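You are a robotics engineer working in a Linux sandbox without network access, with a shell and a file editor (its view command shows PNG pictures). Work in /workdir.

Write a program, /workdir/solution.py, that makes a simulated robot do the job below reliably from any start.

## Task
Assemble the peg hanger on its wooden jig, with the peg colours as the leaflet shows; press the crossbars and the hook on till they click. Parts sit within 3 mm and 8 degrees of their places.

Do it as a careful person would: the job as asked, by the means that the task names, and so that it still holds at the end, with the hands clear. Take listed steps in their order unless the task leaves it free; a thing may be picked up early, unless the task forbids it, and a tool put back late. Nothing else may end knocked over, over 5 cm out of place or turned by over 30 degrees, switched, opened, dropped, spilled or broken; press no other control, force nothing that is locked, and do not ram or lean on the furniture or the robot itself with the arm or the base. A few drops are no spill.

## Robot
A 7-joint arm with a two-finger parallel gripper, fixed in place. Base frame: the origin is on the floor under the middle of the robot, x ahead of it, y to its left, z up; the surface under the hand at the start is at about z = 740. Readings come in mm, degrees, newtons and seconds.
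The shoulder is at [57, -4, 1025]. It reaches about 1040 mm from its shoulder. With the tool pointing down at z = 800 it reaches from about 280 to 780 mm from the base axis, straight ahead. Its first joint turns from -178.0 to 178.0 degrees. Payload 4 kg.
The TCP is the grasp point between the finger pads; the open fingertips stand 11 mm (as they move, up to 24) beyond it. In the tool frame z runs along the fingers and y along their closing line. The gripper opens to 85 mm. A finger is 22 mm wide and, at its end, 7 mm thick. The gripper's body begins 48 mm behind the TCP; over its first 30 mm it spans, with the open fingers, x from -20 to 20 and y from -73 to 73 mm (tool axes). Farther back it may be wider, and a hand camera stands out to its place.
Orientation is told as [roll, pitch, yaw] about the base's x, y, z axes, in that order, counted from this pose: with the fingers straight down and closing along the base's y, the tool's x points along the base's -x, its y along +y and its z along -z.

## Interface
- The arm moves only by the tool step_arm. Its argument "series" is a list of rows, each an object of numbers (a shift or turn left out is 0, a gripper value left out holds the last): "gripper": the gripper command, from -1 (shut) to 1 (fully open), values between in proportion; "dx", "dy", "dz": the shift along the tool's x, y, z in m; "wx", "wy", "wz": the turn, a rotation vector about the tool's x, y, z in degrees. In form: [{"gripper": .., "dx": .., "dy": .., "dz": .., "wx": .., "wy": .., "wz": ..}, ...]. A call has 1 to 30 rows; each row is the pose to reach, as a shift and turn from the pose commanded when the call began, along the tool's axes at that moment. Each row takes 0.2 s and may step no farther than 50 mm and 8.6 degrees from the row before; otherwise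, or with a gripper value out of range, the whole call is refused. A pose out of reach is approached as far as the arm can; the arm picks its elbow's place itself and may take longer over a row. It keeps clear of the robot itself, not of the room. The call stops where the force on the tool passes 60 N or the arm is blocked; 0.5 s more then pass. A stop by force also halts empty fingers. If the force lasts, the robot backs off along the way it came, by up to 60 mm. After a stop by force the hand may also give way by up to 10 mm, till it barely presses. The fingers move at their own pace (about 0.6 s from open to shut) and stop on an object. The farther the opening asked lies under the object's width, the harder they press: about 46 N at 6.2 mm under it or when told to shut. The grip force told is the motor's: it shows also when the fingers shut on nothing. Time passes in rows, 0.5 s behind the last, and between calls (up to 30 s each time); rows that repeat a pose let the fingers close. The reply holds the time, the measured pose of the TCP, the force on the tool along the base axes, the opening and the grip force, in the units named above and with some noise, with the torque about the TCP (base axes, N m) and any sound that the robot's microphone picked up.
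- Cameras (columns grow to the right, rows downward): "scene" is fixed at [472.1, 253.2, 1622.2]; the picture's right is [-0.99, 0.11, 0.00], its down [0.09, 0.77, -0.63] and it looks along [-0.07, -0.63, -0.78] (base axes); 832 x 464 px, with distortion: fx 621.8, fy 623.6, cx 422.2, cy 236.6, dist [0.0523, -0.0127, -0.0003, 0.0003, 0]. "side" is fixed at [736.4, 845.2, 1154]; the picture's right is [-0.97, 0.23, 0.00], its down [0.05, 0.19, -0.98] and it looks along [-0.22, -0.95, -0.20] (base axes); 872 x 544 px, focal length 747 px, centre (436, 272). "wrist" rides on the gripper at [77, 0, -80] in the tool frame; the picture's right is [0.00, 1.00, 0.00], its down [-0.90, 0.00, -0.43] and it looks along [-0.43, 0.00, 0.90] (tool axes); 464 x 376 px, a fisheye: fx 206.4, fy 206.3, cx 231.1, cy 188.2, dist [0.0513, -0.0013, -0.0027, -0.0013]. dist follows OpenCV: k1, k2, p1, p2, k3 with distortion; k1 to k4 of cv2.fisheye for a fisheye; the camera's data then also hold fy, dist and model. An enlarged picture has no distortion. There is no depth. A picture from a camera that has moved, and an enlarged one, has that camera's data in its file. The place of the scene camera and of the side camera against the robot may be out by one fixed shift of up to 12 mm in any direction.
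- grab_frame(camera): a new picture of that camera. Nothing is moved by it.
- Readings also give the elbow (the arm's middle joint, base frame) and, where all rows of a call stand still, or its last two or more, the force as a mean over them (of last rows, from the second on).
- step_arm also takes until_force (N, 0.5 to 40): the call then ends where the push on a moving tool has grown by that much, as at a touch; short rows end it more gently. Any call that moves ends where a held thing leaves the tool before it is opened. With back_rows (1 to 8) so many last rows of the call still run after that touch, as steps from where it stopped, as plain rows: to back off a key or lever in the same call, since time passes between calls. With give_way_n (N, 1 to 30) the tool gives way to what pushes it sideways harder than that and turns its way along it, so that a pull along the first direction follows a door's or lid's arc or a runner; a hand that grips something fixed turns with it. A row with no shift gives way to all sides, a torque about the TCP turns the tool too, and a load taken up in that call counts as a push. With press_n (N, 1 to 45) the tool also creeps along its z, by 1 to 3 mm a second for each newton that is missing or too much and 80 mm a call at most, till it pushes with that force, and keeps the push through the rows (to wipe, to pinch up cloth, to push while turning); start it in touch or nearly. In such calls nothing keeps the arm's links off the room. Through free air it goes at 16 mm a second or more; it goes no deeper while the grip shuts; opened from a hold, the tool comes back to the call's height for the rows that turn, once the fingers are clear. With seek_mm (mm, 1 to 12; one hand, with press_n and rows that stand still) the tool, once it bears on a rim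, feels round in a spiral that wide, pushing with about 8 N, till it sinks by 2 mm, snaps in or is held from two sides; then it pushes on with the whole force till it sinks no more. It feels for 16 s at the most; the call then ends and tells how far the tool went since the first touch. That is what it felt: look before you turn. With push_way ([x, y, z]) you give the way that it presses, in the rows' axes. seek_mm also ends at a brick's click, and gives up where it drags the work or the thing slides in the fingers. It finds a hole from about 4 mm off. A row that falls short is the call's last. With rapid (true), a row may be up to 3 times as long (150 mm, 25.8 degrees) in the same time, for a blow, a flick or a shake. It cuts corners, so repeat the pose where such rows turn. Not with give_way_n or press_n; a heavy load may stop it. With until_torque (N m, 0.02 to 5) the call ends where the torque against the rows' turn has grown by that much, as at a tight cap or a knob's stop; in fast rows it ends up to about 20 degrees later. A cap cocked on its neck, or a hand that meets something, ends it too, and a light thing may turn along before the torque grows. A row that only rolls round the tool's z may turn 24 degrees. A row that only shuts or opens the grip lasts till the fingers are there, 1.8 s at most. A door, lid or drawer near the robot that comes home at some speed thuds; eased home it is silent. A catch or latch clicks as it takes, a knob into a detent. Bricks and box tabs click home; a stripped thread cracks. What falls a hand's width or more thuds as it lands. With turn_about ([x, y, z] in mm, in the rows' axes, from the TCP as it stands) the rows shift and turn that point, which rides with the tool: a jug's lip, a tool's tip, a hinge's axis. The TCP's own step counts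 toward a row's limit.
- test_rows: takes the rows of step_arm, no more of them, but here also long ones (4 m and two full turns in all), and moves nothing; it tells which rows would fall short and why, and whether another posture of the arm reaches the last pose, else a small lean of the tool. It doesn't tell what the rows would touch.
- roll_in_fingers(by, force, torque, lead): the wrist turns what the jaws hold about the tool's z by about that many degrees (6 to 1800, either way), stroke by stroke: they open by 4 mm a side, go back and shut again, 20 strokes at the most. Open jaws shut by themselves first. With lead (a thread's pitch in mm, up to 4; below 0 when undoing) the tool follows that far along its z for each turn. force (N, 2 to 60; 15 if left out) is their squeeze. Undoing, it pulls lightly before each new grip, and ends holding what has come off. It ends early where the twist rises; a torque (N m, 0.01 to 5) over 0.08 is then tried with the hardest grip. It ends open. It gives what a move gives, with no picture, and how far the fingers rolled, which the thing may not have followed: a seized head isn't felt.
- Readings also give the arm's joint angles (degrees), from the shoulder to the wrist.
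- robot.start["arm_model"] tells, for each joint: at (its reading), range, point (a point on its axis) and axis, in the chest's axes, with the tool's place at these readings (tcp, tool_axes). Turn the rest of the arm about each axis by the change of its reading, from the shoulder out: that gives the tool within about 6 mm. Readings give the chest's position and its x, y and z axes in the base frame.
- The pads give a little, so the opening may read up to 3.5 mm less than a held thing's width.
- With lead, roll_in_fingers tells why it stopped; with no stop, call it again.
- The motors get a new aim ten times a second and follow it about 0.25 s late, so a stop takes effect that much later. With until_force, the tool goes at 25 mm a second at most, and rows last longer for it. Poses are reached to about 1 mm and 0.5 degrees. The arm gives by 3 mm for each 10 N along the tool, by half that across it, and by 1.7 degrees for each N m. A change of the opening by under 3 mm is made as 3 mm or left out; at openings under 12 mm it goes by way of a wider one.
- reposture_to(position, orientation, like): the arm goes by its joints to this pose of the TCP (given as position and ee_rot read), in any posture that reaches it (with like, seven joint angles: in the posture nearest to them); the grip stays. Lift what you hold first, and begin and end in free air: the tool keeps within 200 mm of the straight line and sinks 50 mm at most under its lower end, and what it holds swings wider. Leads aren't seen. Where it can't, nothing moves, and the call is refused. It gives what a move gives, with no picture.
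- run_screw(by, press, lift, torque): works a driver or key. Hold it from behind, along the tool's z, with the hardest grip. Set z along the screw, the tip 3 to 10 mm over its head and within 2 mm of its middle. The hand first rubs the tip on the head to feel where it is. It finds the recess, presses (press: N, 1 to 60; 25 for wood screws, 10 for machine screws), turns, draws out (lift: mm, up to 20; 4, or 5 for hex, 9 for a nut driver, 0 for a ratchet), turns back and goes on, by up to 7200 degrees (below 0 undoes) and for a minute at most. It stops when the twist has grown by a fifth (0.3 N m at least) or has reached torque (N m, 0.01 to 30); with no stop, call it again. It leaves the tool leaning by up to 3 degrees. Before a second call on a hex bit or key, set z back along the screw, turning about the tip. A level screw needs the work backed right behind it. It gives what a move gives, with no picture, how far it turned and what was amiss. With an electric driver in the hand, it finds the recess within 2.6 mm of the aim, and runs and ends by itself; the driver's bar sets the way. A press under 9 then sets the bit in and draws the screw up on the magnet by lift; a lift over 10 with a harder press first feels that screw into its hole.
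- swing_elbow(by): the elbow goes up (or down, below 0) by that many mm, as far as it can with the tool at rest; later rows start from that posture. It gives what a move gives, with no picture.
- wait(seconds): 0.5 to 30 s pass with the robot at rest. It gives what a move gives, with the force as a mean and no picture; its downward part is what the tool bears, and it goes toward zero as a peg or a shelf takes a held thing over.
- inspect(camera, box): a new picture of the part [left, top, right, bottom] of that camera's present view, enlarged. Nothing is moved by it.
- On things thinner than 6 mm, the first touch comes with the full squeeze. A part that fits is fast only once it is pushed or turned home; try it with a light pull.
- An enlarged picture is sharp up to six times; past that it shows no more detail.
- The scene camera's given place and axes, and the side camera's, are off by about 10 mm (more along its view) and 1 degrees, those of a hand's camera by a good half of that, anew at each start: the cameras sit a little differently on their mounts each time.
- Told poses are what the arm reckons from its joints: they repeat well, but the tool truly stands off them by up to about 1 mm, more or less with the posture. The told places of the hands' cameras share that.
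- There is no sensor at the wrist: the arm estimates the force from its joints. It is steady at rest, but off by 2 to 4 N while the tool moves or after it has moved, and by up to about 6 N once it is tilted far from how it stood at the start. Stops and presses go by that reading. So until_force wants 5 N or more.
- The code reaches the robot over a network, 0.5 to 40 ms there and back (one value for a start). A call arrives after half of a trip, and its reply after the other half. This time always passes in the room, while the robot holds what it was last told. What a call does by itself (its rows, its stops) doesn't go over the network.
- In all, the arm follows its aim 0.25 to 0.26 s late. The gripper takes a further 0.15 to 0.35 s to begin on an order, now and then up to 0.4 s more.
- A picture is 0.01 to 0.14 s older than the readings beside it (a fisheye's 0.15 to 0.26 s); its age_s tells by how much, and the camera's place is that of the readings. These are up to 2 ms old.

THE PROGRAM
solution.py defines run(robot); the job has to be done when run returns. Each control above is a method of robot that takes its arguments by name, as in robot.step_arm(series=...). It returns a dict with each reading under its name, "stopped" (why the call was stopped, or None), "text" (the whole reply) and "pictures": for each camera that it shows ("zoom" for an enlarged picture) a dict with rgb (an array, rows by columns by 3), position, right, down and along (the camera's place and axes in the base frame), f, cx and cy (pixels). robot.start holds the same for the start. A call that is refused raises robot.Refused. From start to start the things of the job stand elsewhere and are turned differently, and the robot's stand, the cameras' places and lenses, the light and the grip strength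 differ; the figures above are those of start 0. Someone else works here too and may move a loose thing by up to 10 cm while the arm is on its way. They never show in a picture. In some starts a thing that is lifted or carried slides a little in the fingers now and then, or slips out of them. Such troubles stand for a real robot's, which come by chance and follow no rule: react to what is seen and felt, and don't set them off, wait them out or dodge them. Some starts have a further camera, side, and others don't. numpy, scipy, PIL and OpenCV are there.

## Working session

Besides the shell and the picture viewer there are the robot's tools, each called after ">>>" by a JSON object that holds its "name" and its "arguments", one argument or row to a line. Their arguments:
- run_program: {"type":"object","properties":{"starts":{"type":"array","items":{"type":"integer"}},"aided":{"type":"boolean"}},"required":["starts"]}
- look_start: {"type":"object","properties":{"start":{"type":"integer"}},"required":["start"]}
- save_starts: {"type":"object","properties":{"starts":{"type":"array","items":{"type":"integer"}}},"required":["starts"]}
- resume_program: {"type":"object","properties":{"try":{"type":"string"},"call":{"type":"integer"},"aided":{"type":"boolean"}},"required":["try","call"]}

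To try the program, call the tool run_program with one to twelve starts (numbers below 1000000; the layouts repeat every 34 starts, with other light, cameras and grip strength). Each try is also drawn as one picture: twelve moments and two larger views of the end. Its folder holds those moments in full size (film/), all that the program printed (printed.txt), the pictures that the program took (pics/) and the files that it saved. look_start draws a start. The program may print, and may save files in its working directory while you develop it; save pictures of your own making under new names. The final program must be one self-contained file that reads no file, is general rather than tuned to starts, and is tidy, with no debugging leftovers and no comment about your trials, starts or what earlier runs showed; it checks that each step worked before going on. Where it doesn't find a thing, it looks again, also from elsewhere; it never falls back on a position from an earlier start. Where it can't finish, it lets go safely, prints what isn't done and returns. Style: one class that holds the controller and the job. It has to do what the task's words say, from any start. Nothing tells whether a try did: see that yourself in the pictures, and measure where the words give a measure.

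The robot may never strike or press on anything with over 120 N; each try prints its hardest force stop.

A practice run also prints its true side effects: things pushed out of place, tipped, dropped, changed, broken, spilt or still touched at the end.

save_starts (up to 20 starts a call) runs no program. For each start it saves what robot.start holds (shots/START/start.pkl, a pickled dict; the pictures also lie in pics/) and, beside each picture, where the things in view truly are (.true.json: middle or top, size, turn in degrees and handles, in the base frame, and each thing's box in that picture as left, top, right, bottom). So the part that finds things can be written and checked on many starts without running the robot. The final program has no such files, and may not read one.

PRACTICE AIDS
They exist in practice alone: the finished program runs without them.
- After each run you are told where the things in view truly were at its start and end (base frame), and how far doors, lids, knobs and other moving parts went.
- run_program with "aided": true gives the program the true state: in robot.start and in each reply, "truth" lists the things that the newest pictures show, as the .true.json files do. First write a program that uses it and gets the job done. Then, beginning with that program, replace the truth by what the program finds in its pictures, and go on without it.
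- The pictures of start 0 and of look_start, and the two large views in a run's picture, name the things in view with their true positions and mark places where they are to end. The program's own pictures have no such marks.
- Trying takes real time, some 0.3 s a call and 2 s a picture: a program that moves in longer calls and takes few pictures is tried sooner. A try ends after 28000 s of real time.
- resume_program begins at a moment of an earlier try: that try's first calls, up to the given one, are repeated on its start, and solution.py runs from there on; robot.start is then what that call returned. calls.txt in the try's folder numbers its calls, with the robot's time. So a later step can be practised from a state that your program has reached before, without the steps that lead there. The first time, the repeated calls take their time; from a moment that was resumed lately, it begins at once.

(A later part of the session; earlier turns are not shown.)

```bash
cd /workdir && wc -l src/*.py dev/*.py && cat src/a_models.py src/b_move.py
```

```text
   375 src/a_models.py
   177 src/b_move.py
   213 src/c_see.py
   205 src/d_survey.py
    90 src/e_plan.py
   322 src/f_handle.py
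     4 src/z_end.py
    57 dev/base.py
    19 dev/build.py
    21 dev/cal0.py
    34 dev/cal1.py
    41 dev/cal2.py
    67 dev/debug.py
     6 dev/ed.py
    78 dev/geo.py
     1 dev/lookup.py
     4 dev/m_survey.py
    23 dev/meas.py
    20 dev/meas2.py
    15 dev/mont.py
    36 dev/off.py
    14 dev/sheet.py
    13 dev/show.py
    36 dev/t_drop.py
    20 dev/t_find.py
    45 dev/t_hook.py
    19 dev/t_ik.py
    17 dev/t_leaf.py
    17 dev/t_ortho.py
    11 dev/t_ov.py
    30 dev/t_parts.py
    25 dev/t_plan.py
    29 dev/t_see.py
  2084 total
"""Assembles the peg hanger on its wooden jig.

The hand camera is calibrated on the jig, and every part is measured by fitting its outline to
the pictures: where it lies, how it sits in the fingers and where it has ended up.
Lengths are in mm, angles in degrees, poses are 4 x 4 matrices.
"""
import itertools
import re
from types import SimpleNamespace

import cv2
import numpy as np
from numpy.linalg import inv, norm
from scipy.ndimage import gaussian_filter1d
from scipy.spatial.transform import Rotation

X, Y, Z = np.eye(3)


# ---------------------------------------------------------------------------------- geometry

def pose(at=(0, 0, 0), turn=(0, 0, 0)):
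    """The pose with this origin and this rotation vector."""
    m = np.eye(4)
    m[:3, :3] = cv2.Rodrigues(np.radians(np.asarray(turn, float)))[0]
    m[:3, 3] = at
    return m


def frame(at, y, z):
    """The pose with this origin and z axis, and with its y axis as near to y as can be."""
    z = unit(z)
    x = unit(np.cross(y, z))
    m = pose(at)
    m[:3, :3] = np.column_stack([x, np.cross(z, x), z])
    return m


def unit(v):
    return np.asarray(v, float) / (norm(v) + 1e-12)


def apply(m, points):
    return np.asarray(points, float) @ m[:3, :3].T + m[:3, 3]


def turn_of(m):
    return Rotation.from_matrix(m[:3, :3]).as_rotvec(degrees=True)


def nudged(m, step, pivot):
    """m shifted by step[:3] and turned by step[3:6] about the pivot."""
    return pose(pivot + step[:3], step[3:6]) @ pose(-pivot) @ m


def raised(m, height):
    return pose(Z * height) @ m


def backed(tool, distance):
    return tool @ pose(-Z * distance)


def distance(a, b):
    return norm(a[:3, 3] - b[:3, 3])


def angle(a, b, about):
    return np.degrees(np.arctan2(np.cross(a, b) @ about, a @ b))


def slant(direction, reference=Z):
    return np.degrees(np.arccos(np.clip(direction @ reference, -1, 1)))


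CORNERS = np.array(list(itertools.product((-1, 1), repeat=3)), float)


def block(x, y, z, bevel=0.0):
    """A box between these limits; a single number stands for plus and minus that much."""
    limits = np.array([(-v, v) if np.isscalar(v) else sorted(v) for v in (x, y, z)], float)
    half, place = np.diff(limits)[:, 0] / 2, pose(limits.mean(1))
    points = np.vstack([CORNERS * (half - bevel * (1 - axis)) for axis in (X, Y, Z)])
    return SimpleNamespace(place=place, half=half, points=apply(place, np.unique(points, axis=0)))


def rod(start, end, radius, bevel=0.0):
    """A cylinder between two points of the xz plane."""
    start, end = np.array(start, float), np.array(end, float)
    place, reach = frame((start + end) / 2, Y, end - start), norm(end - start) / 2
    rings = {(radius, reach - bevel), (radius - bevel, reach)}
    points = [(r * np.cos(a), r * np.sin(a), side * h) for r, h in rings for side in (-1, 1)
              for a in np.radians(np.arange(0, 360, 15))]
    return SimpleNamespace(place=place, half=np.array([radius, radius, reach]),
                           points=apply(place, points))


def boxes(solids, m=np.eye(4), grow=0.0):
    """The solids' bounding boxes at pose m, a row each: middle, half sizes and the three axes."""
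    rows = []
    for solid in solids:
        place = m @ solid.place
        rows.append(np.vstack([place[:3, 3], solid.half + grow, place[:3, :3].T]))
    return np.array(rows).reshape(-1, 5, 3)


NO_BOXES = boxes([])


def moved(m, rows):
    return np.concatenate([apply(m, rows[:, :1]), rows[:, 1:2], rows[:, 2:] @ m[:3, :3].T], 1)


def corners(rows):
    return rows[:, :1] + (CORNERS * rows[:, 1:2]) @ rows[:, 2:]


def gap(first, second, most=25.0):
    """A lower bound of the distance between two sets of boxes; negative where they overlap."""
    spans = [np.einsum("ni,nij->nj", rows[:, 1], abs(rows[:, 2:])) for rows in (first, second)]
    apart = abs(first[:, None, 0] - second[None, :, 0]) - spans[0][:, None] - spans[1][None]
    i, j = np.nonzero(apart.max(2) < most)
    if not len(i):
        return most
    a, b = first[i], second[j]
    crossed = np.cross(a[:, 2:, None], b[:, None, 2:]).reshape(-1, 9, 3)
    axes = np.concatenate([a[:, 2:], b[:, 2:], crossed], 1)
    length = norm(axes, axis=2)
    room = abs(np.einsum("nkj,nj->nk", axes, a[:, 0] - b[:, 0]))
    for rows in (a, b):
        room -= np.einsum("nki,ni->nk", abs(axes @ rows[:, 2:].transpose(0, 2, 1)), rows[:, 1])
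    room = np.where(length > 1e-3, room / np.maximum(length, 1e-3), -np.inf)
    return min(most, room.max(1).min())


def hidden(eye, points, rows):
    """Which points have one of the boxes between them and the eye."""
    start = np.einsum("nij,nj->ni", rows[:, 2:], eye - rows[:, 0])[:, None]
    way = (points - eye) @ rows[:, 2:].transpose(0, 2, 1) + 1e-9
    a, b = (-rows[:, 1:2] - start) / way, (rows[:, 1:2] - start) / way
    enter, leave = np.minimum(a, b).max(2), np.maximum(a, b).min(2)
    return ((enter < leave) & (leave > 0) & (enter < 1 - 2.5 / norm(points - eye, axis=1))).any(0)


def space(low, high, step=(2.5, 2.5, 4)):
    """A block of space, cut into cells."""
    return SimpleNamespace(origin=pose(low), step=np.array(step, float),
                           size=[int(n) + 1 for n in np.subtract(high, low) / step])


# ---------------------------------------------------------------------------------- the robot

TOOL_DOWN = np.diag([-1.0, 1, -1, 1])
MOUNT = frame((77, 0, -80), (-0.9029, 0, -0.4299), (-0.4299, 0, 0.9029))
UPPER_ARM, FOREARM, HAND_LENGTH = 421.0, 314.5, 309.5
PAD_WIDTH = 22.0
TABLE_HEIGHT = 740.0
HOVER, RELEASE = 70.0, 8.0
TRIES, SETBACKS = 6, 24
TILTS = (0, 10, -10, 20, -20, 32, -32, 42, -42, 48, -48, 54, -54, 60, -60)
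SQUARE = [(0, 0)]
TWISTED = [(skew, lean) for skew in (0, -15, 15, -30, 30) for lean in (0, -10, 10, -18, 18)]


def tip_reach(opening):
    """How far the fingertips stand beyond the TCP."""
    return np.sqrt(57.15 ** 2 - (opening / 2 - 5.5) ** 2) - 33.1


def finger_boxes(opening):
    tip, face = tip_reach(opening), opening / 2
    solids = [block(20, max(68, min(face + 46, 73)), (-82, -48))]
    for side in (-1, 1):
        for width, inner, outer, near, far in ((11, 0, 7.5, 0, 38), (8, 7.5, 14.5, 6, 40),
                                               (19.5, 0.5, 31, 38, 58), (19.5, 0.5, 46, 52, 72)):
            limits = side * (face + inner), side * min(face + outer, 73)
            solids.append(block(width, limits, (tip - far, tip - near)))
    return boxes(solids)


HAND_BOXES = boxes([block(22, 46, (-105, -80)), block(41, 41, (-250, -102)),
                    block(58, 58, (-360, -250)), block((-58, -30), 18, (-124, -80)),
                    block((50, 107), 21, (-124, -79)), block((39, 90), 48, (-169, -139))])


# ---------------------------------------------------------------------------------- the things

def shape(name, colour, solids, on=(), off=(), rests=(), variants=(), sites=(), **traits):
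    """What is known of a kind of thing.

    on and off are points that do and don't show its colour, rests the ways that it comes to lie,
    variants the poses that look alike from afar, and sites the places where it can be gripped.
    """
    points = np.vstack([solid.points for solid in solids])
    kind = SimpleNamespace(name=name, colour=colour, solids=solids, points=points,
                           boxes=boxes(solids), middle=(points.min(0) + points.max(0)) / 2,
                           on=np.array(on, float), off=np.array(off, float), sites=sites,
                           rests=[pose(turn=turn) for turn in rests or [(0, 0, 0)]],
                           variants=[np.eye(4), *variants], likes=[np.eye(4), pose(turn=Z * 180)],
                           top_edges_only=False, clicks=False, slides=False, slack=4.5, straddle=10.0)
    vars(kind).update(traits)
    return kind


def site(at, across, width, depth, cost=0.0, spare=10.0, most_tilt=90):
    """A grip about a point: the closing line, and how far the pads reach down past the point."""
    return SimpleNamespace(at=np.array(at, float), across=unit(across), width=width, depth=depth,
                           cost=cost, opening=width + spare, most_tilt=most_tilt)


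def gripping(m, grip):
    """The tool pose for a grip on a thing at m.

    A grip is a site taken either way round, with the hand tilted about the closing line and, in
    a tight place, turned askew or leaning sideways.
    """
    site, tilt = grip.site, np.radians(max(abs(grip.tilt), 0.01))
    sign = -1 if grip.tilt < 0 else 1
    upright = frame(apply(m, site.at), m[:3, :3] @ site.across * grip.side, -Z)
    rise = max(0, (site.opening / 2 + 7.5) * np.sin(np.radians(abs(grip.lean))) - 0.5)
    upright = upright @ pose(-Z * rise, Z * grip.skew) @ pose(turn=X * grip.lean)
    chord = min(site.depth / (np.sin(tilt) * np.cos(tilt)), PAD_WIDTH / np.cos(tilt))
    corner = (-sign * (chord / 2 - site.depth * np.tan(tilt)), 0, site.depth)
    return (upright @ pose(corner, Y * grip.tilt)
            @ pose((sign * PAD_WIDTH / 2, 0, -tip_reach(site.width))))


def held_by(tool, m, site):
    """The pose in the tool's frame that a thing at m takes when the pads shut on the site."""
    m = inv(tool) @ m
    at, across = apply(m, site.at), m[:3, :3] @ site.across
    across *= np.sign(across[1])
    return pose(-Y * at[1]) @ spun(at, unit(np.cross(across, Y)) * slant(across, Y)) @ m


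def rested(kind, m, floor):
    """The pose nearest to m in which the thing lies on a floor of that height."""
    ups = [m[:3, :3] @ turn[:3, :3] @ rest[2, :3] for rest in kind.rests for turn in kind.likes]
    up = min(ups, key=slant)
    m = spun(apply(m, kind.middle), unit(np.cross(up, Z)) * slant(up)) @ m
    return raised(m, floor - apply(m, kind.points)[:, 2].min())


def spun(about, turn):
    return pose(about, turn) @ pose(-np.array(about, float))


def grid(xs, ys, zs):
    return list(itertools.product(xs, ys, zs))


BAR_PLACES = (75, 0, -75)
PEG_PLACES = (-68, -33, 33, 68)
CRADLE_FLOOR, SPINE_HEIGHT, BAR_HEIGHT, PEG_SHANK = 70.0, 10.0, 8.0, 57.0
BAR_REACH, POST = 85.0, 50.0

JIG = shape(
    "jig", "wood",
    [block(125.8, 60, (8, 8.1))]
    + [block((x - 7.9, x + 7.9), (y - 4.9, y + 4.9), (8, 80), 0.5)
       for x in BAR_PLACES for y in (-50.5, 50.5)]
    + [block((side * 98.6, side * 119.2), 12.4, (8, 77.8)) for side in (-1, 1)],
    on=grid(range(-115, 116, 46), (-52, 0, 52), [8]),
    off=grid(range(-115, 116, 46), (-72, 72), [8]) + grid((-140, 140), (-45, 0, 45), [8]))
JIG_BOXES = np.vstack([JIG.boxes[1:7], boxes(
    [block(126, 60, (0, 8)), block(11.5, 83, (0, 4.5))]
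    + [block((side * 98.5, side * 119.3), 12.5, (8, CRADLE_FLOOR)) for side in (-1, 1)]
    + [block((side * 98.5, side * 119.3), (edge * 8.3, edge * 12.5), (CRADLE_FLOOR, 78))
       for side in (-1, 1) for edge in (-1, 1)])])

SOCKETS = grid((-60, -20, 20, 60), (-40, 0, 40), [6])
RACK = shape(
    "rack", "pegs", [block((x - 8, x + 8), (y - 6, y + 6), (63, 72), 0.6) for x, y, _ in SOCKETS],
    on=[(x, y, 70) for x, y, _ in SOCKETS], off=grid((-40, 0, 40), (-20, 20), [70]))
RACK_BOXES = boxes([block(80, (-100, 60), (0, 6))]
                   + [block((x - 9, x + 9), (y - 8, y + 8), (6, 31)) for x, y, _ in SOCKETS])

LEAFLET = shape(
    "leaflet", "white", [block(210, (-0.1, 0), (0, 305))],
    on=grid(np.linspace(-205, 205, 15), [0], [4.6]),
    off=grid(range(-200, 201, 50), [7], [0.6]) + grid((-216, -221, 216, 221), [0], [4.6]),
    rests=[(30, 0, 0)], middle=np.zeros(3))
PANEL_MIDDLE, PANEL_SCALE = np.array([-101, 0, 45]), 0.41

SPINE = shape(
    "spine", "teal",
    [block(115, 8, (0, SPINE_HEIGHT), 0.3), rod((0, 0, 17), (0, 0, 29), 2, 0.6)]
    + [block((x - 3, x + 3), 5, (9, 17.5), 0.6) for x in BAR_PLACES],
    on=grid(np.linspace(-110, 110, 12), [0], [8]),
    off=grid(range(-100, 101, 50), (-16, 16), [8]) + grid((-123, 123), (-3, 0, 3), [8]),
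    rests=[(0, 0, 0), (90, 0, 0), (-90, 0, 0)], entry=8.0, shoulder=SPINE_HEIGHT,
    variants=[spun((0, 0, 7), X * roll) for roll in (90, -90)],
    sites=[site((x, 0, 5), Y, 16, 3, abs(x) / 8) for x in (0, -25, 25, -50, 50, -75, 75)])

CROSSBAR = shape(
    "crossbar", "white", [block(85, 9.5, (0, BAR_HEIGHT))],
    on=grid((-80, 80, -56, 56, -46, 46, -21, 21, -12, 12), [0], [7]),
    off=grid(range(-70, 71, 35), (-16, 16), [7]) + grid((-92, 92, *PEG_PLACES), [0], [7]),
    rests=[(0, 0, 0)], top_edges_only=True, entry=19.0, clicks=True, shoulder=BAR_HEIGHT,
    sites=[site((x, 0, 4), Y, 19, 2, abs(x) / 2) for x in (0, -20, 20, -50, 50)])


def peg_shape(colour):
    return shape(
        colour + " peg", colour,
        [block(8, 6, (PEG_SHANK, 66), 0.7), block(5.2, 4, (6, PEG_SHANK + 1)), block(3.1, 4, (0, 7))],
        on=grid([0], [0], (62, 30, 54, 46, 38)),
        off=grid((-14, 14), [0], [62]) + grid([0], (-13, 13), [62]),
        rests=[(0, 0, 0), (-88, 0, 0), (0, 87, 0)], entry=PEG_SHANK, shoulder=66.0, slack=24.0,
        slides=True, straddle=0.0,
        variants=[spun((0, 0, 33), Z * turn) for turn in (90, 45, -45)],
        sites=[site(Z * 61.5, Y, 12, 2.5, 0, 9, 20), site(Z * 61.5, X, 16, 2.5, 10, 9, 20),
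               site(Z * 61.5, Y, 12, 6.5, 12, 9), site(Z * 61.5, X, 16, 4.5, 14, 9),
               site(Z * 33, Z, 66, 3, 50, 10, 10)]
        + [site(Z * z, across, width, 3, 30, 12, 32) for z in (12, 26, 40)
           for across, width in ((Y, 8), (X, 10.4))])


RING, RING_RADIUS, WIRE_RADIUS = Z * 51.5, 18.0, 3.0


def ring_ray(degrees):
    return X * np.sin(np.radians(degrees)) + Z * np.cos(np.radians(degrees))


WIRE = [Z * 17, Z * 27] + [RING + RING_RADIUS * ring_ray(a) for a in np.linspace(-115, 110, 8)]
HOOK = shape(
    "hook", "teal",
    [rod((0, 0, 0), (0, 0, 18), 8, 0.3)]
    + [rod(a, b, WIRE_RADIUS) for a, b in zip(WIRE, WIRE[1:])],
    on=[Z * 9, WIRE[5], Z * 3, Z * 15, (WIRE[1] + WIRE[2]) / 2] + WIRE[1:],
    off=[RING, RING + 8 * Z, RING - 8 * X, Z * -7, Z * 80, (13, 0, 29), (-14, 0, 23)],
    rests=[(0, 0, 0), (95, 0, 0), (-95, 0, 0)], likes=[np.eye(4)], entry=11.0, clicks=True,
    shoulder=18.0,
    sites=[site(Z * 10, X, 16, 6), site(Z * 17, X, 16, 7, 2), site(Z * 24, Y, 6, 4.5, 0, 16)]
    + [site(RING + 15.6 * ring_ray(a), ring_ray(a), 11, depth, 20 - depth, 8, 32)
       for a in range(-75, 76, 15) for depth in (2.4, 5)])
PEGS = {colour: peg_shape(colour) for colour in ("red", "yellow", "blue")}
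PARTS = {kind.name: (kind, count) for kind, count
         in [(CROSSBAR, 3), (SPINE, 1), (HOOK, 1)] + [(peg, 4) for peg in PEGS.values()]}

# How far a pose may be off, in shifts and turns, for a thing that lies flat and for any other.
RESTING, LOOSE = (4, 4, 0.05, 0.1, 0.1, 5), (3, 3, 2, 5, 5, 5)
SEATED, IN_JIG = (0.5, 0.5, 3, 1, 1, 3), (1.5, 1.5, 0.05, 0.1, 0.1, 0.6)
IN_FINGERS, SLID = (3, 0.5, 0.7, 0.7, 2, 0.7), (6, 0.5, 4, 2, 8, 2)
GAUGED = (1, 0.5, 0.03, 0.7, 1.5, 0.7)


def Thing(kind, m, spread):
    return SimpleNamespace(kind=kind, pose=m, spread=spread, seated=False)


def colour_map(rgb, colour):
    """How much each pixel looks like that colour, from 0 to 1."""
    if colour == "pegs":
        return np.max([colour_map(rgb, name) for name in PEGS], axis=0)
    r, g, b = cv2.split(cv2.GaussianBlur(rgb, (0, 0), 0.7))
    top = np.maximum(np.maximum(r, g), b) + 12
    if colour == "white":
        low = np.minimum(np.minimum(r, g), b)
        return np.clip((low / max(np.percentile(low, 99), 150) - 0.35) / 0.45, 0, 1)
    if colour == "wood":
        return np.clip((g - b - abs(r + b - 2 * g) / 2 - 8) / 20, 0, 1)
    lead, low, high = {
        "teal": (np.minimum(g, b) - r - abs(g - b), 0.12, 0.36),
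        "red": (r - np.maximum(g, b), 0.34, 0.52),
        "yellow": (np.minimum(r, g) - b, 0.34, 0.52),
        "blue": (b - np.maximum(r, g), 0.16, 0.36),
        "brown": (r - b, 0.10, 0.22)}[colour]
    return np.clip((lead / top - low) / (high - low), 0, 1)


class Trouble(Exception):
    """A step did not go as planned."""



class Assembler:
    """The controller of the arm, and the job that it does.

    Poses are kept in the jig's frame: its origin is on the table under the middle of the jig,
    x runs to the left along the spine and y toward the robot.
    """

    def __init__(self, robot):
        self.robot, self.mount, self.balance = robot, MOUNT, np.ones(3, np.float32)
        self.origin = pose(Z * TABLE_HEIGHT)
        joints = robot.start["arm_model"]["point"]
        self.shoulder = np.add(robot.start["chest position"], (*joints[0][:2], joints[1][2]))
        self.fixtures, self.things = {}, []
        self.table = self.leaflet = self.rack = self.held = self.grip = None
        self.clicked, self.held_width, self.idle_push = False, 0.0, 0.0
        self.note(robot.start)
        self.aim = self.tool

    # ------------------------------------------------------------------------------ moving

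    def note(self, reply):
        """Takes over the readings of a reply."""
        tool = pose(reply["position"])
        tool[:3, :3] = Rotation.from_euler("xyz", reply["ee_rot"], degrees=True).as_matrix()
        self.tool = inv(self.origin) @ tool @ TOOL_DOWN
        self.joints, self.opening = reply["joint angles"], reply["opening"]
        self.push = reply["wrist_force"][2]
        for sound in re.findall("snap|click|pop", str(reply.get("heard"))):
            self.clicked = sound != "pop"
        return reply["stopped"]

    def step(self, poses, opening=None, **options):
        """Leads the tool through the poses; tells why it was stopped, if it was.

        Rows count from the pose last commanded, which is kept track of as the aim.
        """
        for first in range(0, len(poses), 24):
            rows = []
            for m in poses[first:first + 24]:
                local = inv(self.aim) @ m
                values = [*local[:3, 3] / 1000, *turn_of(local)]
                rows.append(dict(zip(("dx", "dy", "dz", "wx", "wy", "wz"), map(float, values))))
                if opening is not None:
                    rows[-1]["gripper"] = float(np.clip(opening / 42.5 - 1, -1, 1))
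            stopped, self.aim = self.note(self.robot.step_arm(series=rows, **options)), m
            if stopped or distance(self.tool, m) > 45:
                self.aim = self.tool
                return stopped or "out of reach"
        return None

    def move(self, poses, opening=None):
        """Moves through free air and learns from where the arm comes to rest.

        A large error is a lasting offset of the aim, a small one mostly the joints' friction.
        """
        stopped = self.step(poses + poses[-1:] * 2, opening)
        if stopped:
            raise Trouble(f"the arm was stopped on its way ({stopped})")
        error = np.append(self.tool[:3, 3] - self.aim[:3, 3], turn_of(self.tool @ inv(self.aim)))
        gains = np.clip(abs(error) / (1.6, 1.6, 1.6, 1, 1, 1), 0.35, 1)
        self.aim, self.idle_push = nudged(self.aim, gains * error, self.aim[:3, 3]), self.push

    def posture(self, tool):
        """The arm at a tool pose, elbow up: its bearing and span, the wrist's bend and its roll."""
        tool = self.origin @ tool
        line = tool[:3, 3] - tool[:3, 2] * HAND_LENGTH - self.shoulder
        span = norm(line)
        along = (UPPER_ARM ** 2 - FOREARM ** 2 + span ** 2) / (2 * span)
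        up = unit(Z * span ** 2 - line * line[2]) * np.sqrt(max(UPPER_ARM ** 2 - along ** 2, 0))
        forearm = unit(line * (1 - along / span) - up)
        bend_axis = forearm @ tool[:3, :2]
        return SimpleNamespace(bearing=np.degrees(np.arctan2(line[1], line[0])), span=span,
                               bend=slant(forearm, tool[:3, 2]),
                               roll=np.degrees(np.arctan2(bend_axis[1], bend_axis[0])))

    def reaches(self, tool):
        arm = self.posture(tool)
        return arm.span < 727 and 15 < arm.bend < 112 and abs(arm.roll) < 165

    def drawn_in(self, tool):
        """The tool pose, shifted toward the robot as far as the arm needs."""
        inward = unit((apply(inv(self.origin), self.shoulder) - tool[:3, 3]) * (1, 1, 0))
        while self.posture(tool).span > 720 and norm((self.origin @ tool)[:2, 3]) > 350:
            tool = pose(inward * 10) @ tool
        return tool

    def line(self, start, end, stride=42.0):
        """Poses from start to end, turning the way round that the last joint allows."""
        leans = [unit(np.cross(-Z, m[:3, 2])) * slant(m[:3, 2], -Z) for m in (start, end)]
        yaws = [angle(Y, (pose(turn=-lean) @ m)[:3, 1], Z) for lean, m in zip(leans, (start, end))]
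        arms = [self.posture(m) for m in (start, end)]
        turn = yaws[1] - yaws[0]
        allowed = arms[1].roll + arms[1].bearing - arms[0].roll - arms[0].bearing
        if norm(turn_of(inv(start) @ end)) < 10:
            allowed = 0
        turn += 360 * round((allowed - turn) / 360)
        count = max(distance(start, end) / stride,
                    (abs(turn) + norm(leans[1] - leans[0])) / min(7.0, stride / 3))
        return [pose(start[:3, 3] * (1 - t) + end[:3, 3] * t, leans[0] * (1 - t) + leans[1] * t)
                @ pose(turn=Z * (yaws[0] + turn * t)) @ TOOL_DOWN
                for t in np.linspace(0, 1, int(count) + 2)[1:]]

    def obstacles(self, *but):
        things = [moved(thing.pose, thing.kind.boxes) for thing in self.things
                  if not any(thing is other for other in (self.held, *but))]
        return np.vstack([NO_BOXES, *self.fixtures.values(), *things])

    def body(self, opening):
        """The hand with what it holds, as boxes in the tool's frame."""
        held = moved(self.grip, self.held.kind.boxes) if self.held else NO_BOXES
        return np.vstack([HAND_BOXES, finger_boxes(opening), held])

    def travel(self, target, opening=None):
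        """Takes the hand up, over everything and down to a pose in free air."""
        body, obstacles = self.body(max(self.opening, opening or 0)), self.obstacles()
        headroom = 15 + max([95] + [apply(thing.pose, thing.kind.points)[:, 2].max()
                                    for thing in self.things if thing is not self.held])

        def aloft(tool, shift):
            lowest = corners(moved(tool, body))[..., 2].min()
            return self.drawn_in(pose(shift) @ raised(tool, max(0, headroom - lowest)))

        def path(stops, stride):
            return [m for a, b in zip([self.aim] + stops, stops) if not np.allclose(a, b)
                    for m in self.line(a, b, stride)]

        def room(poses):
            return min([12] + [gap(moved(m, body), obstacles) for m in poses])

        if distance(self.aim, target) < 3 and norm(turn_of(inv(self.aim) @ target)) < 3:
            return self.move([target], opening)
        up, over = aloft(self.aim, Z * 0), aloft(target, Z * 0)
        routes = [[up, over, target]] + [
            [up, aloft(up, shift), aloft(over, shift), over, target]
            for shift in ((0, 0, 40), (0, 70, 20), (0, 150, 50), (80, 150, 50))]
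        enough = room([self.aim, target]) - 1
        route = max(routes, key=lambda stops: min(enough, room(path(stops, 18))))
        if room(path(route, 18)) < min(enough, 1):
            raise Trouble("no free way for the hand")
        self.move(path(route, 42) + [target], opening)
        if distance(self.tool, target) > 2:
            self.settle(target)

    def settle(self, target, tolerance=2.0):
        """Moves straight to a pose nearby, and again if the error is beyond the tolerance."""
        for _ in range(3):
            self.move(self.line(self.aim, target, 20))
            if distance(self.tool, target) + norm(turn_of(inv(self.tool) @ target)) < tolerance:
                return
        if distance(self.tool, target) > max(2.5, tolerance):
            raise Trouble("the arm does not reach its aim")

    def feel(self, *legs):
        """Moves slowly along legs, each a pose and a stride; tells whether something was met."""
        poses = [self.aim]
        for target, stride in legs:
            poses += self.line(poses[-1], target, stride)
        stopped = self.step(poses[1:] + [target] * 2, until_force=8)
        return bool(stopped) or distance(self.tool, target) > 2.2

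    def set_fingers(self, opening):
        self.step([self.aim] * 3, opening)

    def straighten(self, target):
        """Goes to a pose by the joints if the arm is in an awkward posture."""
        if max(abs(self.joints[2]), abs(self.joints[4])) < 65 and self.joints[1] > 0 \
                and abs(self.joints[6] - self.posture(self.tool).roll) < 60 \
                and self.reaches(self.tool):
            return
        arm, goal = self.posture(target), self.origin @ target @ TOOL_DOWN
        self.note(self.robot.reposture_to(
            position=goal[:3, 3].tolist(),
            orientation=Rotation.from_matrix(goal[:3, :3]).as_euler("xyz", degrees=True).tolist(),
            like=[float(v) for v in (arm.bearing, 25, 0, 70, 0, arm.bend, arm.roll)]))
        self.aim = self.tool
```

```bash
cd /workdir && cat src/c_see.py src/d_survey.py
```

```text
    # ------------------------------------------------------------------------------ seeing

    def view_of(self, picture, on_hand=True):
        """A picture with its camera; a hand picture keeps the pose of the tool instead."""
        camera = inv(self.origin) @ frame(picture["position"], picture["down"], picture["along"])
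        view = SimpleNamespace(rgb=picture["rgb"] * self.balance, f=picture["f"], maps={},
                               centre=np.array([picture["cx"], picture["cy"]]), camera=camera,
                               tool=None, opening=self.opening)
        if on_hand:
            view.tool = camera @ inv(MOUNT)
            view.tool[:3, 3] = self.tool[:3, 3]
        return view

    def camera_of(self, view):
        return view.camera if view.tool is None else view.tool @ self.mount

    @staticmethod
    def pixels(view, seen):
        """Where points given in the camera's frame fall in the picture."""
        return seen[..., :2] / np.maximum(seen[..., 2:], 1) * view.f + view.centre

    @staticmethod
    def coloured(view, colour):
        if colour not in view.maps:
            view.maps[colour] = colour_map(view.rgb, colour)
        return view.maps[colour]

    def look(self, points, margin=8.0):
        """An enlarged hand picture that takes in these points and a margin round them."""
        lens = self.robot.start["pictures"]["wrist"]
        height, width = lens["rgb"].shape[:2]
        points = (np.asarray(points)[:, None] + CORNERS * margin).reshape(-1, 3)
        seen = apply(inv(self.tool @ self.mount), points)
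        off_axis = np.maximum(norm(seen[:, :2], axis=1), 1e-6)
        theta = np.minimum(np.arctan2(off_axis, seen[:, 2]), np.radians(50))
        spots = seen[:, :2] * (lens["f"] * theta * (1 + lens["dist"][0] * theta ** 2)
                               / off_axis)[:, None] + (lens["cx"], lens["cy"])
        middle, half = (spots.min(0) + spots.max(0)) / 2, np.maximum(np.ptp(spots, axis=0) / 2, 30)
        box = np.clip([*(middle - half), *(middle + half)], 0, [width, height] * 2)
        reply = self.robot.inspect(camera="wrist", box=[int(v) for v in box])
        return self.view_of(reply["pictures"]["zoom"])

    def outline(self, kind, m, view, screens):
        """Points on the thing's visible outline, their pixels and their outward directions."""
        camera = self.camera_of(view)
        to_camera = inv(camera) @ m
        pieces = []
        for solid in kind.solids:
            points, seen = solid.points, apply(to_camera, solid.points)
            if seen[:, 2].min() < 20:
                continue
            spots = self.pixels(view, seen)
            order = cv2.convexHull(spots.astype(np.float32), returnPoints=False)[:, 0]
            sides = np.roll(spots[order], -1, 0) - spots[order]
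            lengths = norm(sides, axis=1) + 1e-9
            outward = sides[:, ::-1] * (1, -1) / lengths[:, None]
            marks = np.arange(1.0, lengths.sum(), max(4.0, lengths.sum() / 400))
            side = np.searchsorted(np.cumsum(lengths), marks)
            if kind.top_edges_only:
                axis = abs(m[2, :3]).argmax()
                on_top = (points[order, axis] - kind.middle[axis]) * m[2, axis] > 0
                wanted = (on_top & np.roll(on_top, -1))[side]
                marks, side = marks[wanted], side[wanted]
            share = ((marks - np.cumsum(lengths)[side]) / lengths[side] + 1)[:, None]
            samples = points[order][side] * (1 - share) + points[np.roll(order, -1)][side] * share
            pieces.append((samples, outward[side], outward, (outward * spots[order]).sum(1)))
        if not pieces:
            return np.zeros((0, 3)), np.zeros((0, 2)), np.zeros((0, 2))
        points, normals = (np.vstack([piece[k] for piece in pieces]) for k in (0, 1))
        spots = self.pixels(view, apply(to_camera, points))
        keep = ((spots > 4) & (spots < np.array(view.rgb.shape[1::-1]) - 5)).all(1)
        for _, _, outward, offsets in pieces:
            keep &= ((spots + 2 * normals) @ outward.T - offsets).max(1) > 0
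        if view.tool is not None:
            screens = np.vstack([screens, moved(view.tool, finger_boxes(view.opening))])
        keep[keep] = ~hidden(camera[:3, 3], apply(m, points[keep]), screens)
        return points[keep], spots[keep], normals[keep]

    def edges(self, view, colour, spots, normals, reach):
        """Looks across an outline for the edge where the colour ends; gives offset and success."""
        steps = np.arange(-reach - 4, reach + 4.1, 0.5, dtype=np.float32)
        across = spots[:, None] + normals[:, None] * steps[:, None]
        along = (normals[:, ::-1] * (1, -1))[:, None]

        def profile(image):
            return sum(cv2.remap(image, (across + k * along).astype(np.float32), None,
                                 cv2.INTER_LINEAR, borderMode=cv2.BORDER_REPLICATE)
                       for k in (-1.5, 0, 1.5)) / 3

        slope = 2 * norm(gaussian_filter1d(profile(view.rgb), 1.6, axis=1, order=1), axis=2)
        share = profile(self.coloured(view, colour))
        drop = share[:, 2:-14] - share[:, 14:-2]
        before, peak, after = slope[:, 7:-9], slope[:, 8:-8], slope[:, 9:-7]
        is_edge = (peak >= before) & (peak > after) & (peak > 3) & (drop > 0.15)
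        merit = is_edge * np.sqrt(peak) * drop * (1 - 0.5 * abs(steps[8:-8]) / reach)
        best = np.arange(len(spots)), merit.argmax(1)
        bend = np.minimum(before[best] - 2 * peak[best] + after[best], -1e-6)
        return steps[8:-8][best[1]] + (before[best] - after[best]) / (4 * bend), merit[best] > 0

    def fit(self, kind, guess, views, spread, screens, reach=5.0, axes=np.eye(4), calibrate=False):
        """Fits the thing's outline to the views; gives its pose and how well they bear it out.

        That support is the share of the outline that lies on edges, in the weakest direction.
        spread tells how far the guess may be off, in shifts and turns along the given axes.
        With calibrate, the camera's place on the hand is fitted too.
        """
        local, mount = inv(axes) @ guess, self.mount
        pivot = apply(local, kind.middle)
        spread = np.array([*spread, 0.3] + [6, 6, 6, 0.7, 0.7, 0.7] * calibrate, float)

        def place(x):
            if calibrate:
                self.mount = mount @ pose(x[7:10], x[10:])
            return axes @ nudged(local, x, pivot)

        def misses(x, found):
            m = place(x)
            return np.concatenate([
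                ((self.pixels(view, apply(inv(self.camera_of(view)) @ m, points)) - targets)
                 * normals).sum(1) + x[6] for view, points, targets, normals, _ in found])

        x, support = np.zeros(len(spread)), 0.0
        for span in np.geomspace(reach, 0.6, 3 + int(np.log2(reach))):
            m, found, total = place(x), [], np.eye(2)
            for view in views:
                points, spots, normals = self.outline(kind, m, view, screens)
                if len(points) < 8:
                    continue
                scale = view.f / np.median(apply(inv(self.camera_of(view)) @ m, points)[:, 2])
                offsets, good = self.edges(view, kind.colour, spots, normals,
                                           int(max(3, span * scale)))
                targets = spots + normals * offsets[:, None]
                found.append((view, points[good], targets[good], normals[good],
                              np.full(good.sum(), max(scale, 2.5))))
                total += normals.T @ normals
            if sum(len(entry[1]) for entry in found) < 15:
                return place(np.zeros(len(spread))), 0.0
            scales = np.concatenate([entry[4] for entry in found])
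            for width in (span / 2, span / 4, span / 4):
                miss = misses(x, found)
                slopes = np.column_stack([(misses(x + 0.01 * step, found) - miss) / 0.01
                                          for step in np.eye(len(x))])
                weights = 1 / (1 + (miss / scales / width) ** 2) / (0.4 * scales) ** 2
                x -= np.linalg.solve((slopes.T * weights) @ slopes + np.diag(spread ** -2),
                                     (slopes.T * weights) @ miss + x / spread ** 2)
            borne = np.vstack([entry[3] for entry in found])[abs(misses(x, found)) < 0.5 * scales]
            support = np.linalg.eigvals(inv(total) @ borne.T @ borne).real.min()
        return place(x), support

    def evidence(self, views, colour, area, masked=()):
        """For each cell of a area, the share of the views that show that colour there."""
        votes, voters = np.zeros((2, *area.size[::-1]), np.float32)
        for view in views:
            to_camera = inv(self.camera_of(view))
            clear = np.ones(view.rgb.shape[:2], np.float32)
            fingers = [] if view.tool is None else moved(view.tool, finger_boxes(view.opening))
            for box in corners(np.array([*fingers, *masked]).reshape(-1, 5, 3)):
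                spots = np.clip(self.pixels(view, apply(to_camera, box)), -9000, 9000)
                cv2.fillConvexPoly(clear, cv2.convexHull(spots.astype(np.int32)), 0)
            lens = np.array([[view.f, 0, view.centre[0]], [0, view.f, view.centre[1]], [0, 0, 1]])
            cells = lens @ (to_camera @ area.origin)[:3] * (*area.step, 1)
            layers = np.dstack([self.coloured(view, colour) * clear, clear])
            for level in range(area.size[2]):
                plane = np.column_stack([cells[:, :2], cells[:, 3] + level * cells[:, 2]])
                flat = cv2.warpPerspective(layers, plane, tuple(area.size[:2]),
                                           flags=cv2.INTER_LINEAR | cv2.WARP_INVERSE_MAP)
                votes[level] += flat[..., 0]
                voters[level] += flat[..., 1]
        return votes / np.maximum(voters, min(len(views), 1.6))

    @staticmethod
    def best_match(kind, volume, area, turns):
        """The pose at which the thing's colour pattern fits the evidence best, and its score.

        turns lists orientations, each with a handicap; lying on the table earns a small bonus.
        """
        cells = np.argwhere(volume > 0.55)[:, ::-1]
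        cells = cells[::max(1, len(cells) // 30000)]
        limit = np.array(area.size) - 1

        def sample(spots):
            inside = np.clip(spots, 0, limit)
            return volume[inside[..., 2], inside[..., 1], inside[..., 0]]

        best = -1.0, None
        for turn, handicap in turns:
            on, off = (np.rint(apply(turn, points - kind.on[0]) / area.step).astype(int)
                       for points in (kind.on, kind.off))
            left = cells[sample(cells + on[1]) > 0.3]
            left = left[sample(left + on[-1]) > 0.2]
            if not len(left):
                continue
            scores = (sample(left[:, None] + on).mean(1) - 0.7 * sample(left[:, None] + off).mean(1)
                      - handicap)
            lowest = left[:, 2] * area.step[2] + apply(turn, kind.points - kind.on[0])[:, 2].min()
            scores -= 0.06 * (lowest > 9) + 0.03 * np.maximum(-lowest - 4, 0)
            k = scores.argmax()
            if scores[k] > best[0]:
                best = scores[k], area.origin @ pose(left[k] * area.step) @ turn @ pose(-kind.on[0])
        return best

    @staticmethod
    def turns_of(kind, leans=(0,)):
        """The orientations in which to search for a thing."""
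        long_axis = np.eye(3)[np.ptp(kind.points, axis=0).argmax()]
        turns = []
        for rest in kind.rests:
            hinge = unit(np.cross(apply(rest, long_axis), Z))
            for lean in leans if hinge.any() else (0,):
                turns += [(pose(turn=Z * yaw) @ pose(turn=hinge * lean) @ rest, 0.08 * (lean != 0))
                          for yaw in range(0, 360, 5)]
        return turns

    # ------------------------------------------------------------------------------ surveying

    def look_from(self, eye, heading, lean, points=None):
        """Takes the camera to a place and looks at the points, or else at all that lies below."""
        tool = pose(turn=Z * heading) @ TOOL_DOWN @ pose(turn=Y * lean)
        tool[:3, 3] = eye - apply(tool, MOUNT[:3, 3])
        self.travel(self.drawn_in(tool), 85)
        if points is None:
            points = (self.tool @ MOUNT)[:3, 3] * (1, 1, 0) + grid((-190, 190), (-190, 190), [0])
        return self.look(points)

    def spot_jig(self, view, area):
        """Moves the frame to the jig if the view shows it."""
        volume = self.evidence([view], "wood", area)
        score, m = self.best_match(JIG, volume, area, self.turns_of(JIG))
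        if score < 0.5:
            return False
        m[2, 3] = 0
        if (apply(inv(self.origin), self.shoulder) - m[:3, 3]) @ m[:3, 1] < 0:
            m = m @ pose(turn=Z * 180)
        self.move_frame(m)
        return True

    def balance_white(self, view):
        """Takes the colour cast out of later pictures; the brightest thing in view is paper."""
        pixels = view.rgb.reshape(-1, 3)
        pixels = pixels[pixels.max(1) < 250]
        level = pixels.min(1)
        white = np.median(pixels[level >= np.percentile(level, 92)], axis=0)
        self.balance = np.clip(white.mean() / white, 0.8, 1.25).astype(np.float32)

    def move_frame(self, m):
        self.origin, self.tool, self.aim = self.origin @ m, inv(m) @ self.tool, inv(m) @ self.aim

    def find_jig(self):
        """Finds the jig, makes it the frame of all poses and calibrates the hand camera on it."""
        around = space((-300, -950, 8), (950, 950, 8), (5, 5, 5))
        ahead = [pose((400, 0, 330), Z * 180) @ TOOL_DOWN]
        for bearing in (None, -45, 0, 45, -90, 90):
            if bearing is None:
                view = self.view_of(self.robot.start["pictures"]["scene"], on_hand=False)
            else:
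                tool = pose(turn=Z * bearing) @ ahead[0] @ pose(turn=Y * 25)
                self.straighten(tool)
                self.travel(tool, 85)
                view = self.look(apply(tool, grid((-300, 100), (-350, 350), [350])))
            if self.spot_jig(view, around):
                break
        else:
            raise Trouble("the jig is not to be seen")
        self.fixtures["leaflet"] = boxes([block(300, (-20, 0), (0, 320))], pose(Y * -70, X * 30))
        self.straighten(pose((0, 190, 330), Z * 90) @ TOOL_DOWN)
        view = self.look_from((0, 60, 380), 90, 15, grid((-200, 200), (-140, 140), [0]))
        if not self.spot_jig(view, space((-250, -200, 8), (250, 200, 8), (2.5, 2.5, 5))):
            raise Trouble("the jig is not where it seemed to be")
        self.fixtures["jig"] = JIG_BOXES
        self.balance_white(view)
        views = [self.look_from(eye, heading, lean, JIG.points) for eye, heading, lean in (
            ((0, 10, 310), 90, 15), ((-15, 20, 240), 0, 25), ((-95, 20, 225), 0, -12),
            ((0, -30, 235), 90, 0), ((95, 20, 225), 180, -12), ((15, 20, 240), 180, 25))]
        m, support = self.fit(JIG, np.eye(4), views, (10, 10, 8, 0.01, 0.01, 3), NO_BOXES, 16,
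                              calibrate=True)
        if support < 0.55:
            raise Trouble("the jig cannot be measured")
        self.move_frame(m)

    def overview(self, shift=(0, 0, 0)):
        """Pictures that together show the whole table."""
        return [self.look_from(np.add(eye, shift), 90, 25) for eye in (
            (330, 60, 330), (380, -130, 330), (200, -70, 330), (130, 70, 330), (-40, -70, 330),
            (-110, 70, 330), (-200, -120, 330), (-330, -140, 330), (-310, 60, 330))]

    def find_table(self, views):
        """Measures the table top; walls stand along its far side and its right end."""
        area = space((-520, -400, 0), (640, 260, 0), (4, 4, 4))
        top = self.evidence(views, "brown", area)[0] > 0.5
        columns, rows = (np.flatnonzero(top.mean(axis) > 0.16) for axis in (0, 1))
        if min(len(columns), len(rows)) < 60:
            raise Trouble("the table cannot be made out")
        self.table = apply(area.origin, [(4 * columns[k], 4 * rows[k], 0) for k in (0, -1)])[:, :2]
        x, y = self.table[0]
        self.fixtures["walls"] = boxes([block((x - 100, x), 1500, (0, 900)),
                                        block(1500, (y - 100, y), (0, 900))])

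    def find_leaflet(self, views):
        area = space((-420, -260, 4), (420, -40, 4), (3, 3, 4))
        turns = [(pose(turn=Z * yaw) @ LEAFLET.rests[0], 0) for yaw in range(-20, 21)]
        score, m = self.best_match(LEAFLET, self.evidence(views, "white", area), area, turns)
        if score < 0.4:
            raise Trouble("the leaflet is not to be seen")
        m[2, 3] = 0
        self.leaflet = self.fit(LEAFLET, m, views, (10, 6, 0.01, 1, 0.01, 2), JIG_BOXES, 12)[0]
        stand = self.leaflet @ pose(turn=X * -30)
        self.fixtures["leaflet"] = np.vstack([
            boxes([block(212, (-30, 1), (0, 308))], self.leaflet),
            boxes([block(212, (-190, -30), (0, 40)), block(212, (-190, -90), (0, 150))], stand)])

    def read_leaflet(self):
        """The peg colours of the leaflet's view from above, by crossbar and by hole."""
        places = list(itertools.product(BAR_PLACES, PEG_PLACES))
        marks = apply(self.leaflet, [PANEL_MIDDLE + PANEL_SCALE * np.array([x, 0, -y])
                                     for x, y in places])
        for shift in ((0, 0, 0), (60, 20, 20), (-60, 20, 20)):
            view = self.look_from(marks.mean(0) + (0, 90, 200) + shift, 90, 35, marks)
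            maps = [cv2.blur(self.coloured(view, colour), (5, 5)) for colour in PEGS]
            to_camera, readings = inv(self.camera_of(view)), []
            for offset in grid(range(-12, 13), [0], range(-8, 9)):
                spots = self.pixels(view, apply(to_camera, marks + self.leaflet[:3, :3] @ offset))
                columns, rows = np.clip(spots, 0, np.array(maps[0].shape[::-1]) - 1).astype(int).T
                readings.append(np.array([image[rows, columns] for image in maps]))
            reading = max(readings, key=lambda shares: shares.max(0).sum())
            if reading.max(0).min() > 0.3 and (np.bincount(reading.argmax(0)) == 4).all():
                return dict(zip(places, (list(PEGS.values())[k] for k in reading.argmax(0))))
        raise Trouble("the leaflet cannot be read")

    def find_rack(self, views):
        area = space((*self.table[0], 70), (*self.table[1], 70))
        volume = self.evidence(views, "pegs", area, self.fixtures["leaflet"])
        turns = [(pose(turn=Z * yaw), 0) for yaw in range(-90, 90, 2)]
        score, m = self.best_match(RACK, volume, area, turns)
        if score < 0.5:
            raise Trouble("the rack is not to be seen")
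        self.rack = self.fit(RACK, m, views, RESTING, JIG_BOXES)[0]
        self.fixtures["rack"] = moved(self.rack, RACK_BOXES)

    def missing(self, kind):
        return PARTS[kind.name][1] - sum(thing.kind is kind for thing in self.things)

    def floor_under(self, point):
        plates = [(JIG_BOXES[6], 8), (self.fixtures["rack"][0], 6)]
        return max([0] + [height for box, height in plates
                          if (abs(box[2:4] @ (point - box[0])) < box[1, :2]).all()])

    def identify(self, kind, guess, views):
        """Measures a thing from a rough pose; gives it with the support that the views lend it."""
        screens = self.obstacles()
        m, support = max((self.fit(kind, guess @ variant, views, LOOSE, screens)
                          for variant in kind.variants), key=lambda result: result[1])
        flat = rested(kind, m, self.floor_under(apply(m, kind.middle)))
        if norm(apply(flat, kind.points) - apply(m, kind.points), axis=1).max() < 5:
            flat, flat_support = self.fit(kind, flat, views, RESTING, screens, 3)
            if flat_support > 0.7 * support:
                return Thing(kind, flat, RESTING), support
        return Thing(kind, m, LOOSE), support

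    def search(self, kind, volume, area, views):
        """Adds the things of a kind that the evidence shows."""
        def erase(thing):
            for box in corners(boxes(thing.kind.solids, thing.pose, 5)):
                cells = apply(inv(area.origin), box)[:, :2] / area.step[:2]
                cv2.fillConvexPoly(left, cv2.convexHull(np.rint(cells).astype(np.int32)), 0)

        left = np.ones(volume.shape[1:], np.float32)
        for thing in self.things:
            if thing.kind.colour == kind.colour:
                erase(thing)
        for _ in range(self.missing(kind) + 4):
            for leans in ((0,), (0, -8, 8, -16, 16, -26, 26, -40, 40, -60, 60)):
                score, m = self.best_match(kind, volume * left, area, self.turns_of(kind, leans))
                if score > 0.75:
                    break
            if score < 0.3:
                return
            thing, support = self.identify(kind, m, views)
            erase(thing)
            if support > 0.35:
                self.things.append(thing)
            if not self.missing(kind):
                return

    def find_parts(self, views):
        """Finds all parts that are neither seated nor in the hand."""
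        self.things = [thing for thing in self.things if thing.seated or thing is self.held]
        for socket in SOCKETS:
            m = self.rack @ pose(socket)
            head = space(apply(m, (-3, -3, 64)), apply(m, (-3, -3, 64)) + (6, 6, 0))
            share, peg = max(((self.evidence(views, colour, head).mean(), peg)
                              for colour, peg in PEGS.items()), key=lambda result: result[0])
            if share > 0.55 and self.missing(peg):
                self.things.append(Thing(peg, m, RESTING))
        area = space((*self.table[0], 3), (*self.table[1] + (170, 50), 111))
        tall = [*self.fixtures["leaflet"], *JIG.boxes[1:]]
        for kind, _ in PARTS.values():
            if self.missing(kind):
                self.search(kind, self.evidence(views, kind.colour, area, tall), area, views)

    def survey(self):
        """Looks over the whole table, from other places too if something is not found."""
        for shift in ((0, 0, 0), (45, 35, -30), (-50, -30, -15)):
            views = self.overview(shift)
            try:
                if self.rack is None:
                    self.find_table(views)
                self.find_leaflet(views)
                if self.rack is None:
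                    self.find_rack(views)
            except Trouble as trouble:
                print(trouble)
                continue
            self.find_parts(views)
            if not any(self.missing(kind) for kind, _ in PARTS.values()):
                return
        if self.rack is None:
            raise Trouble("the workplace cannot be made out")
```

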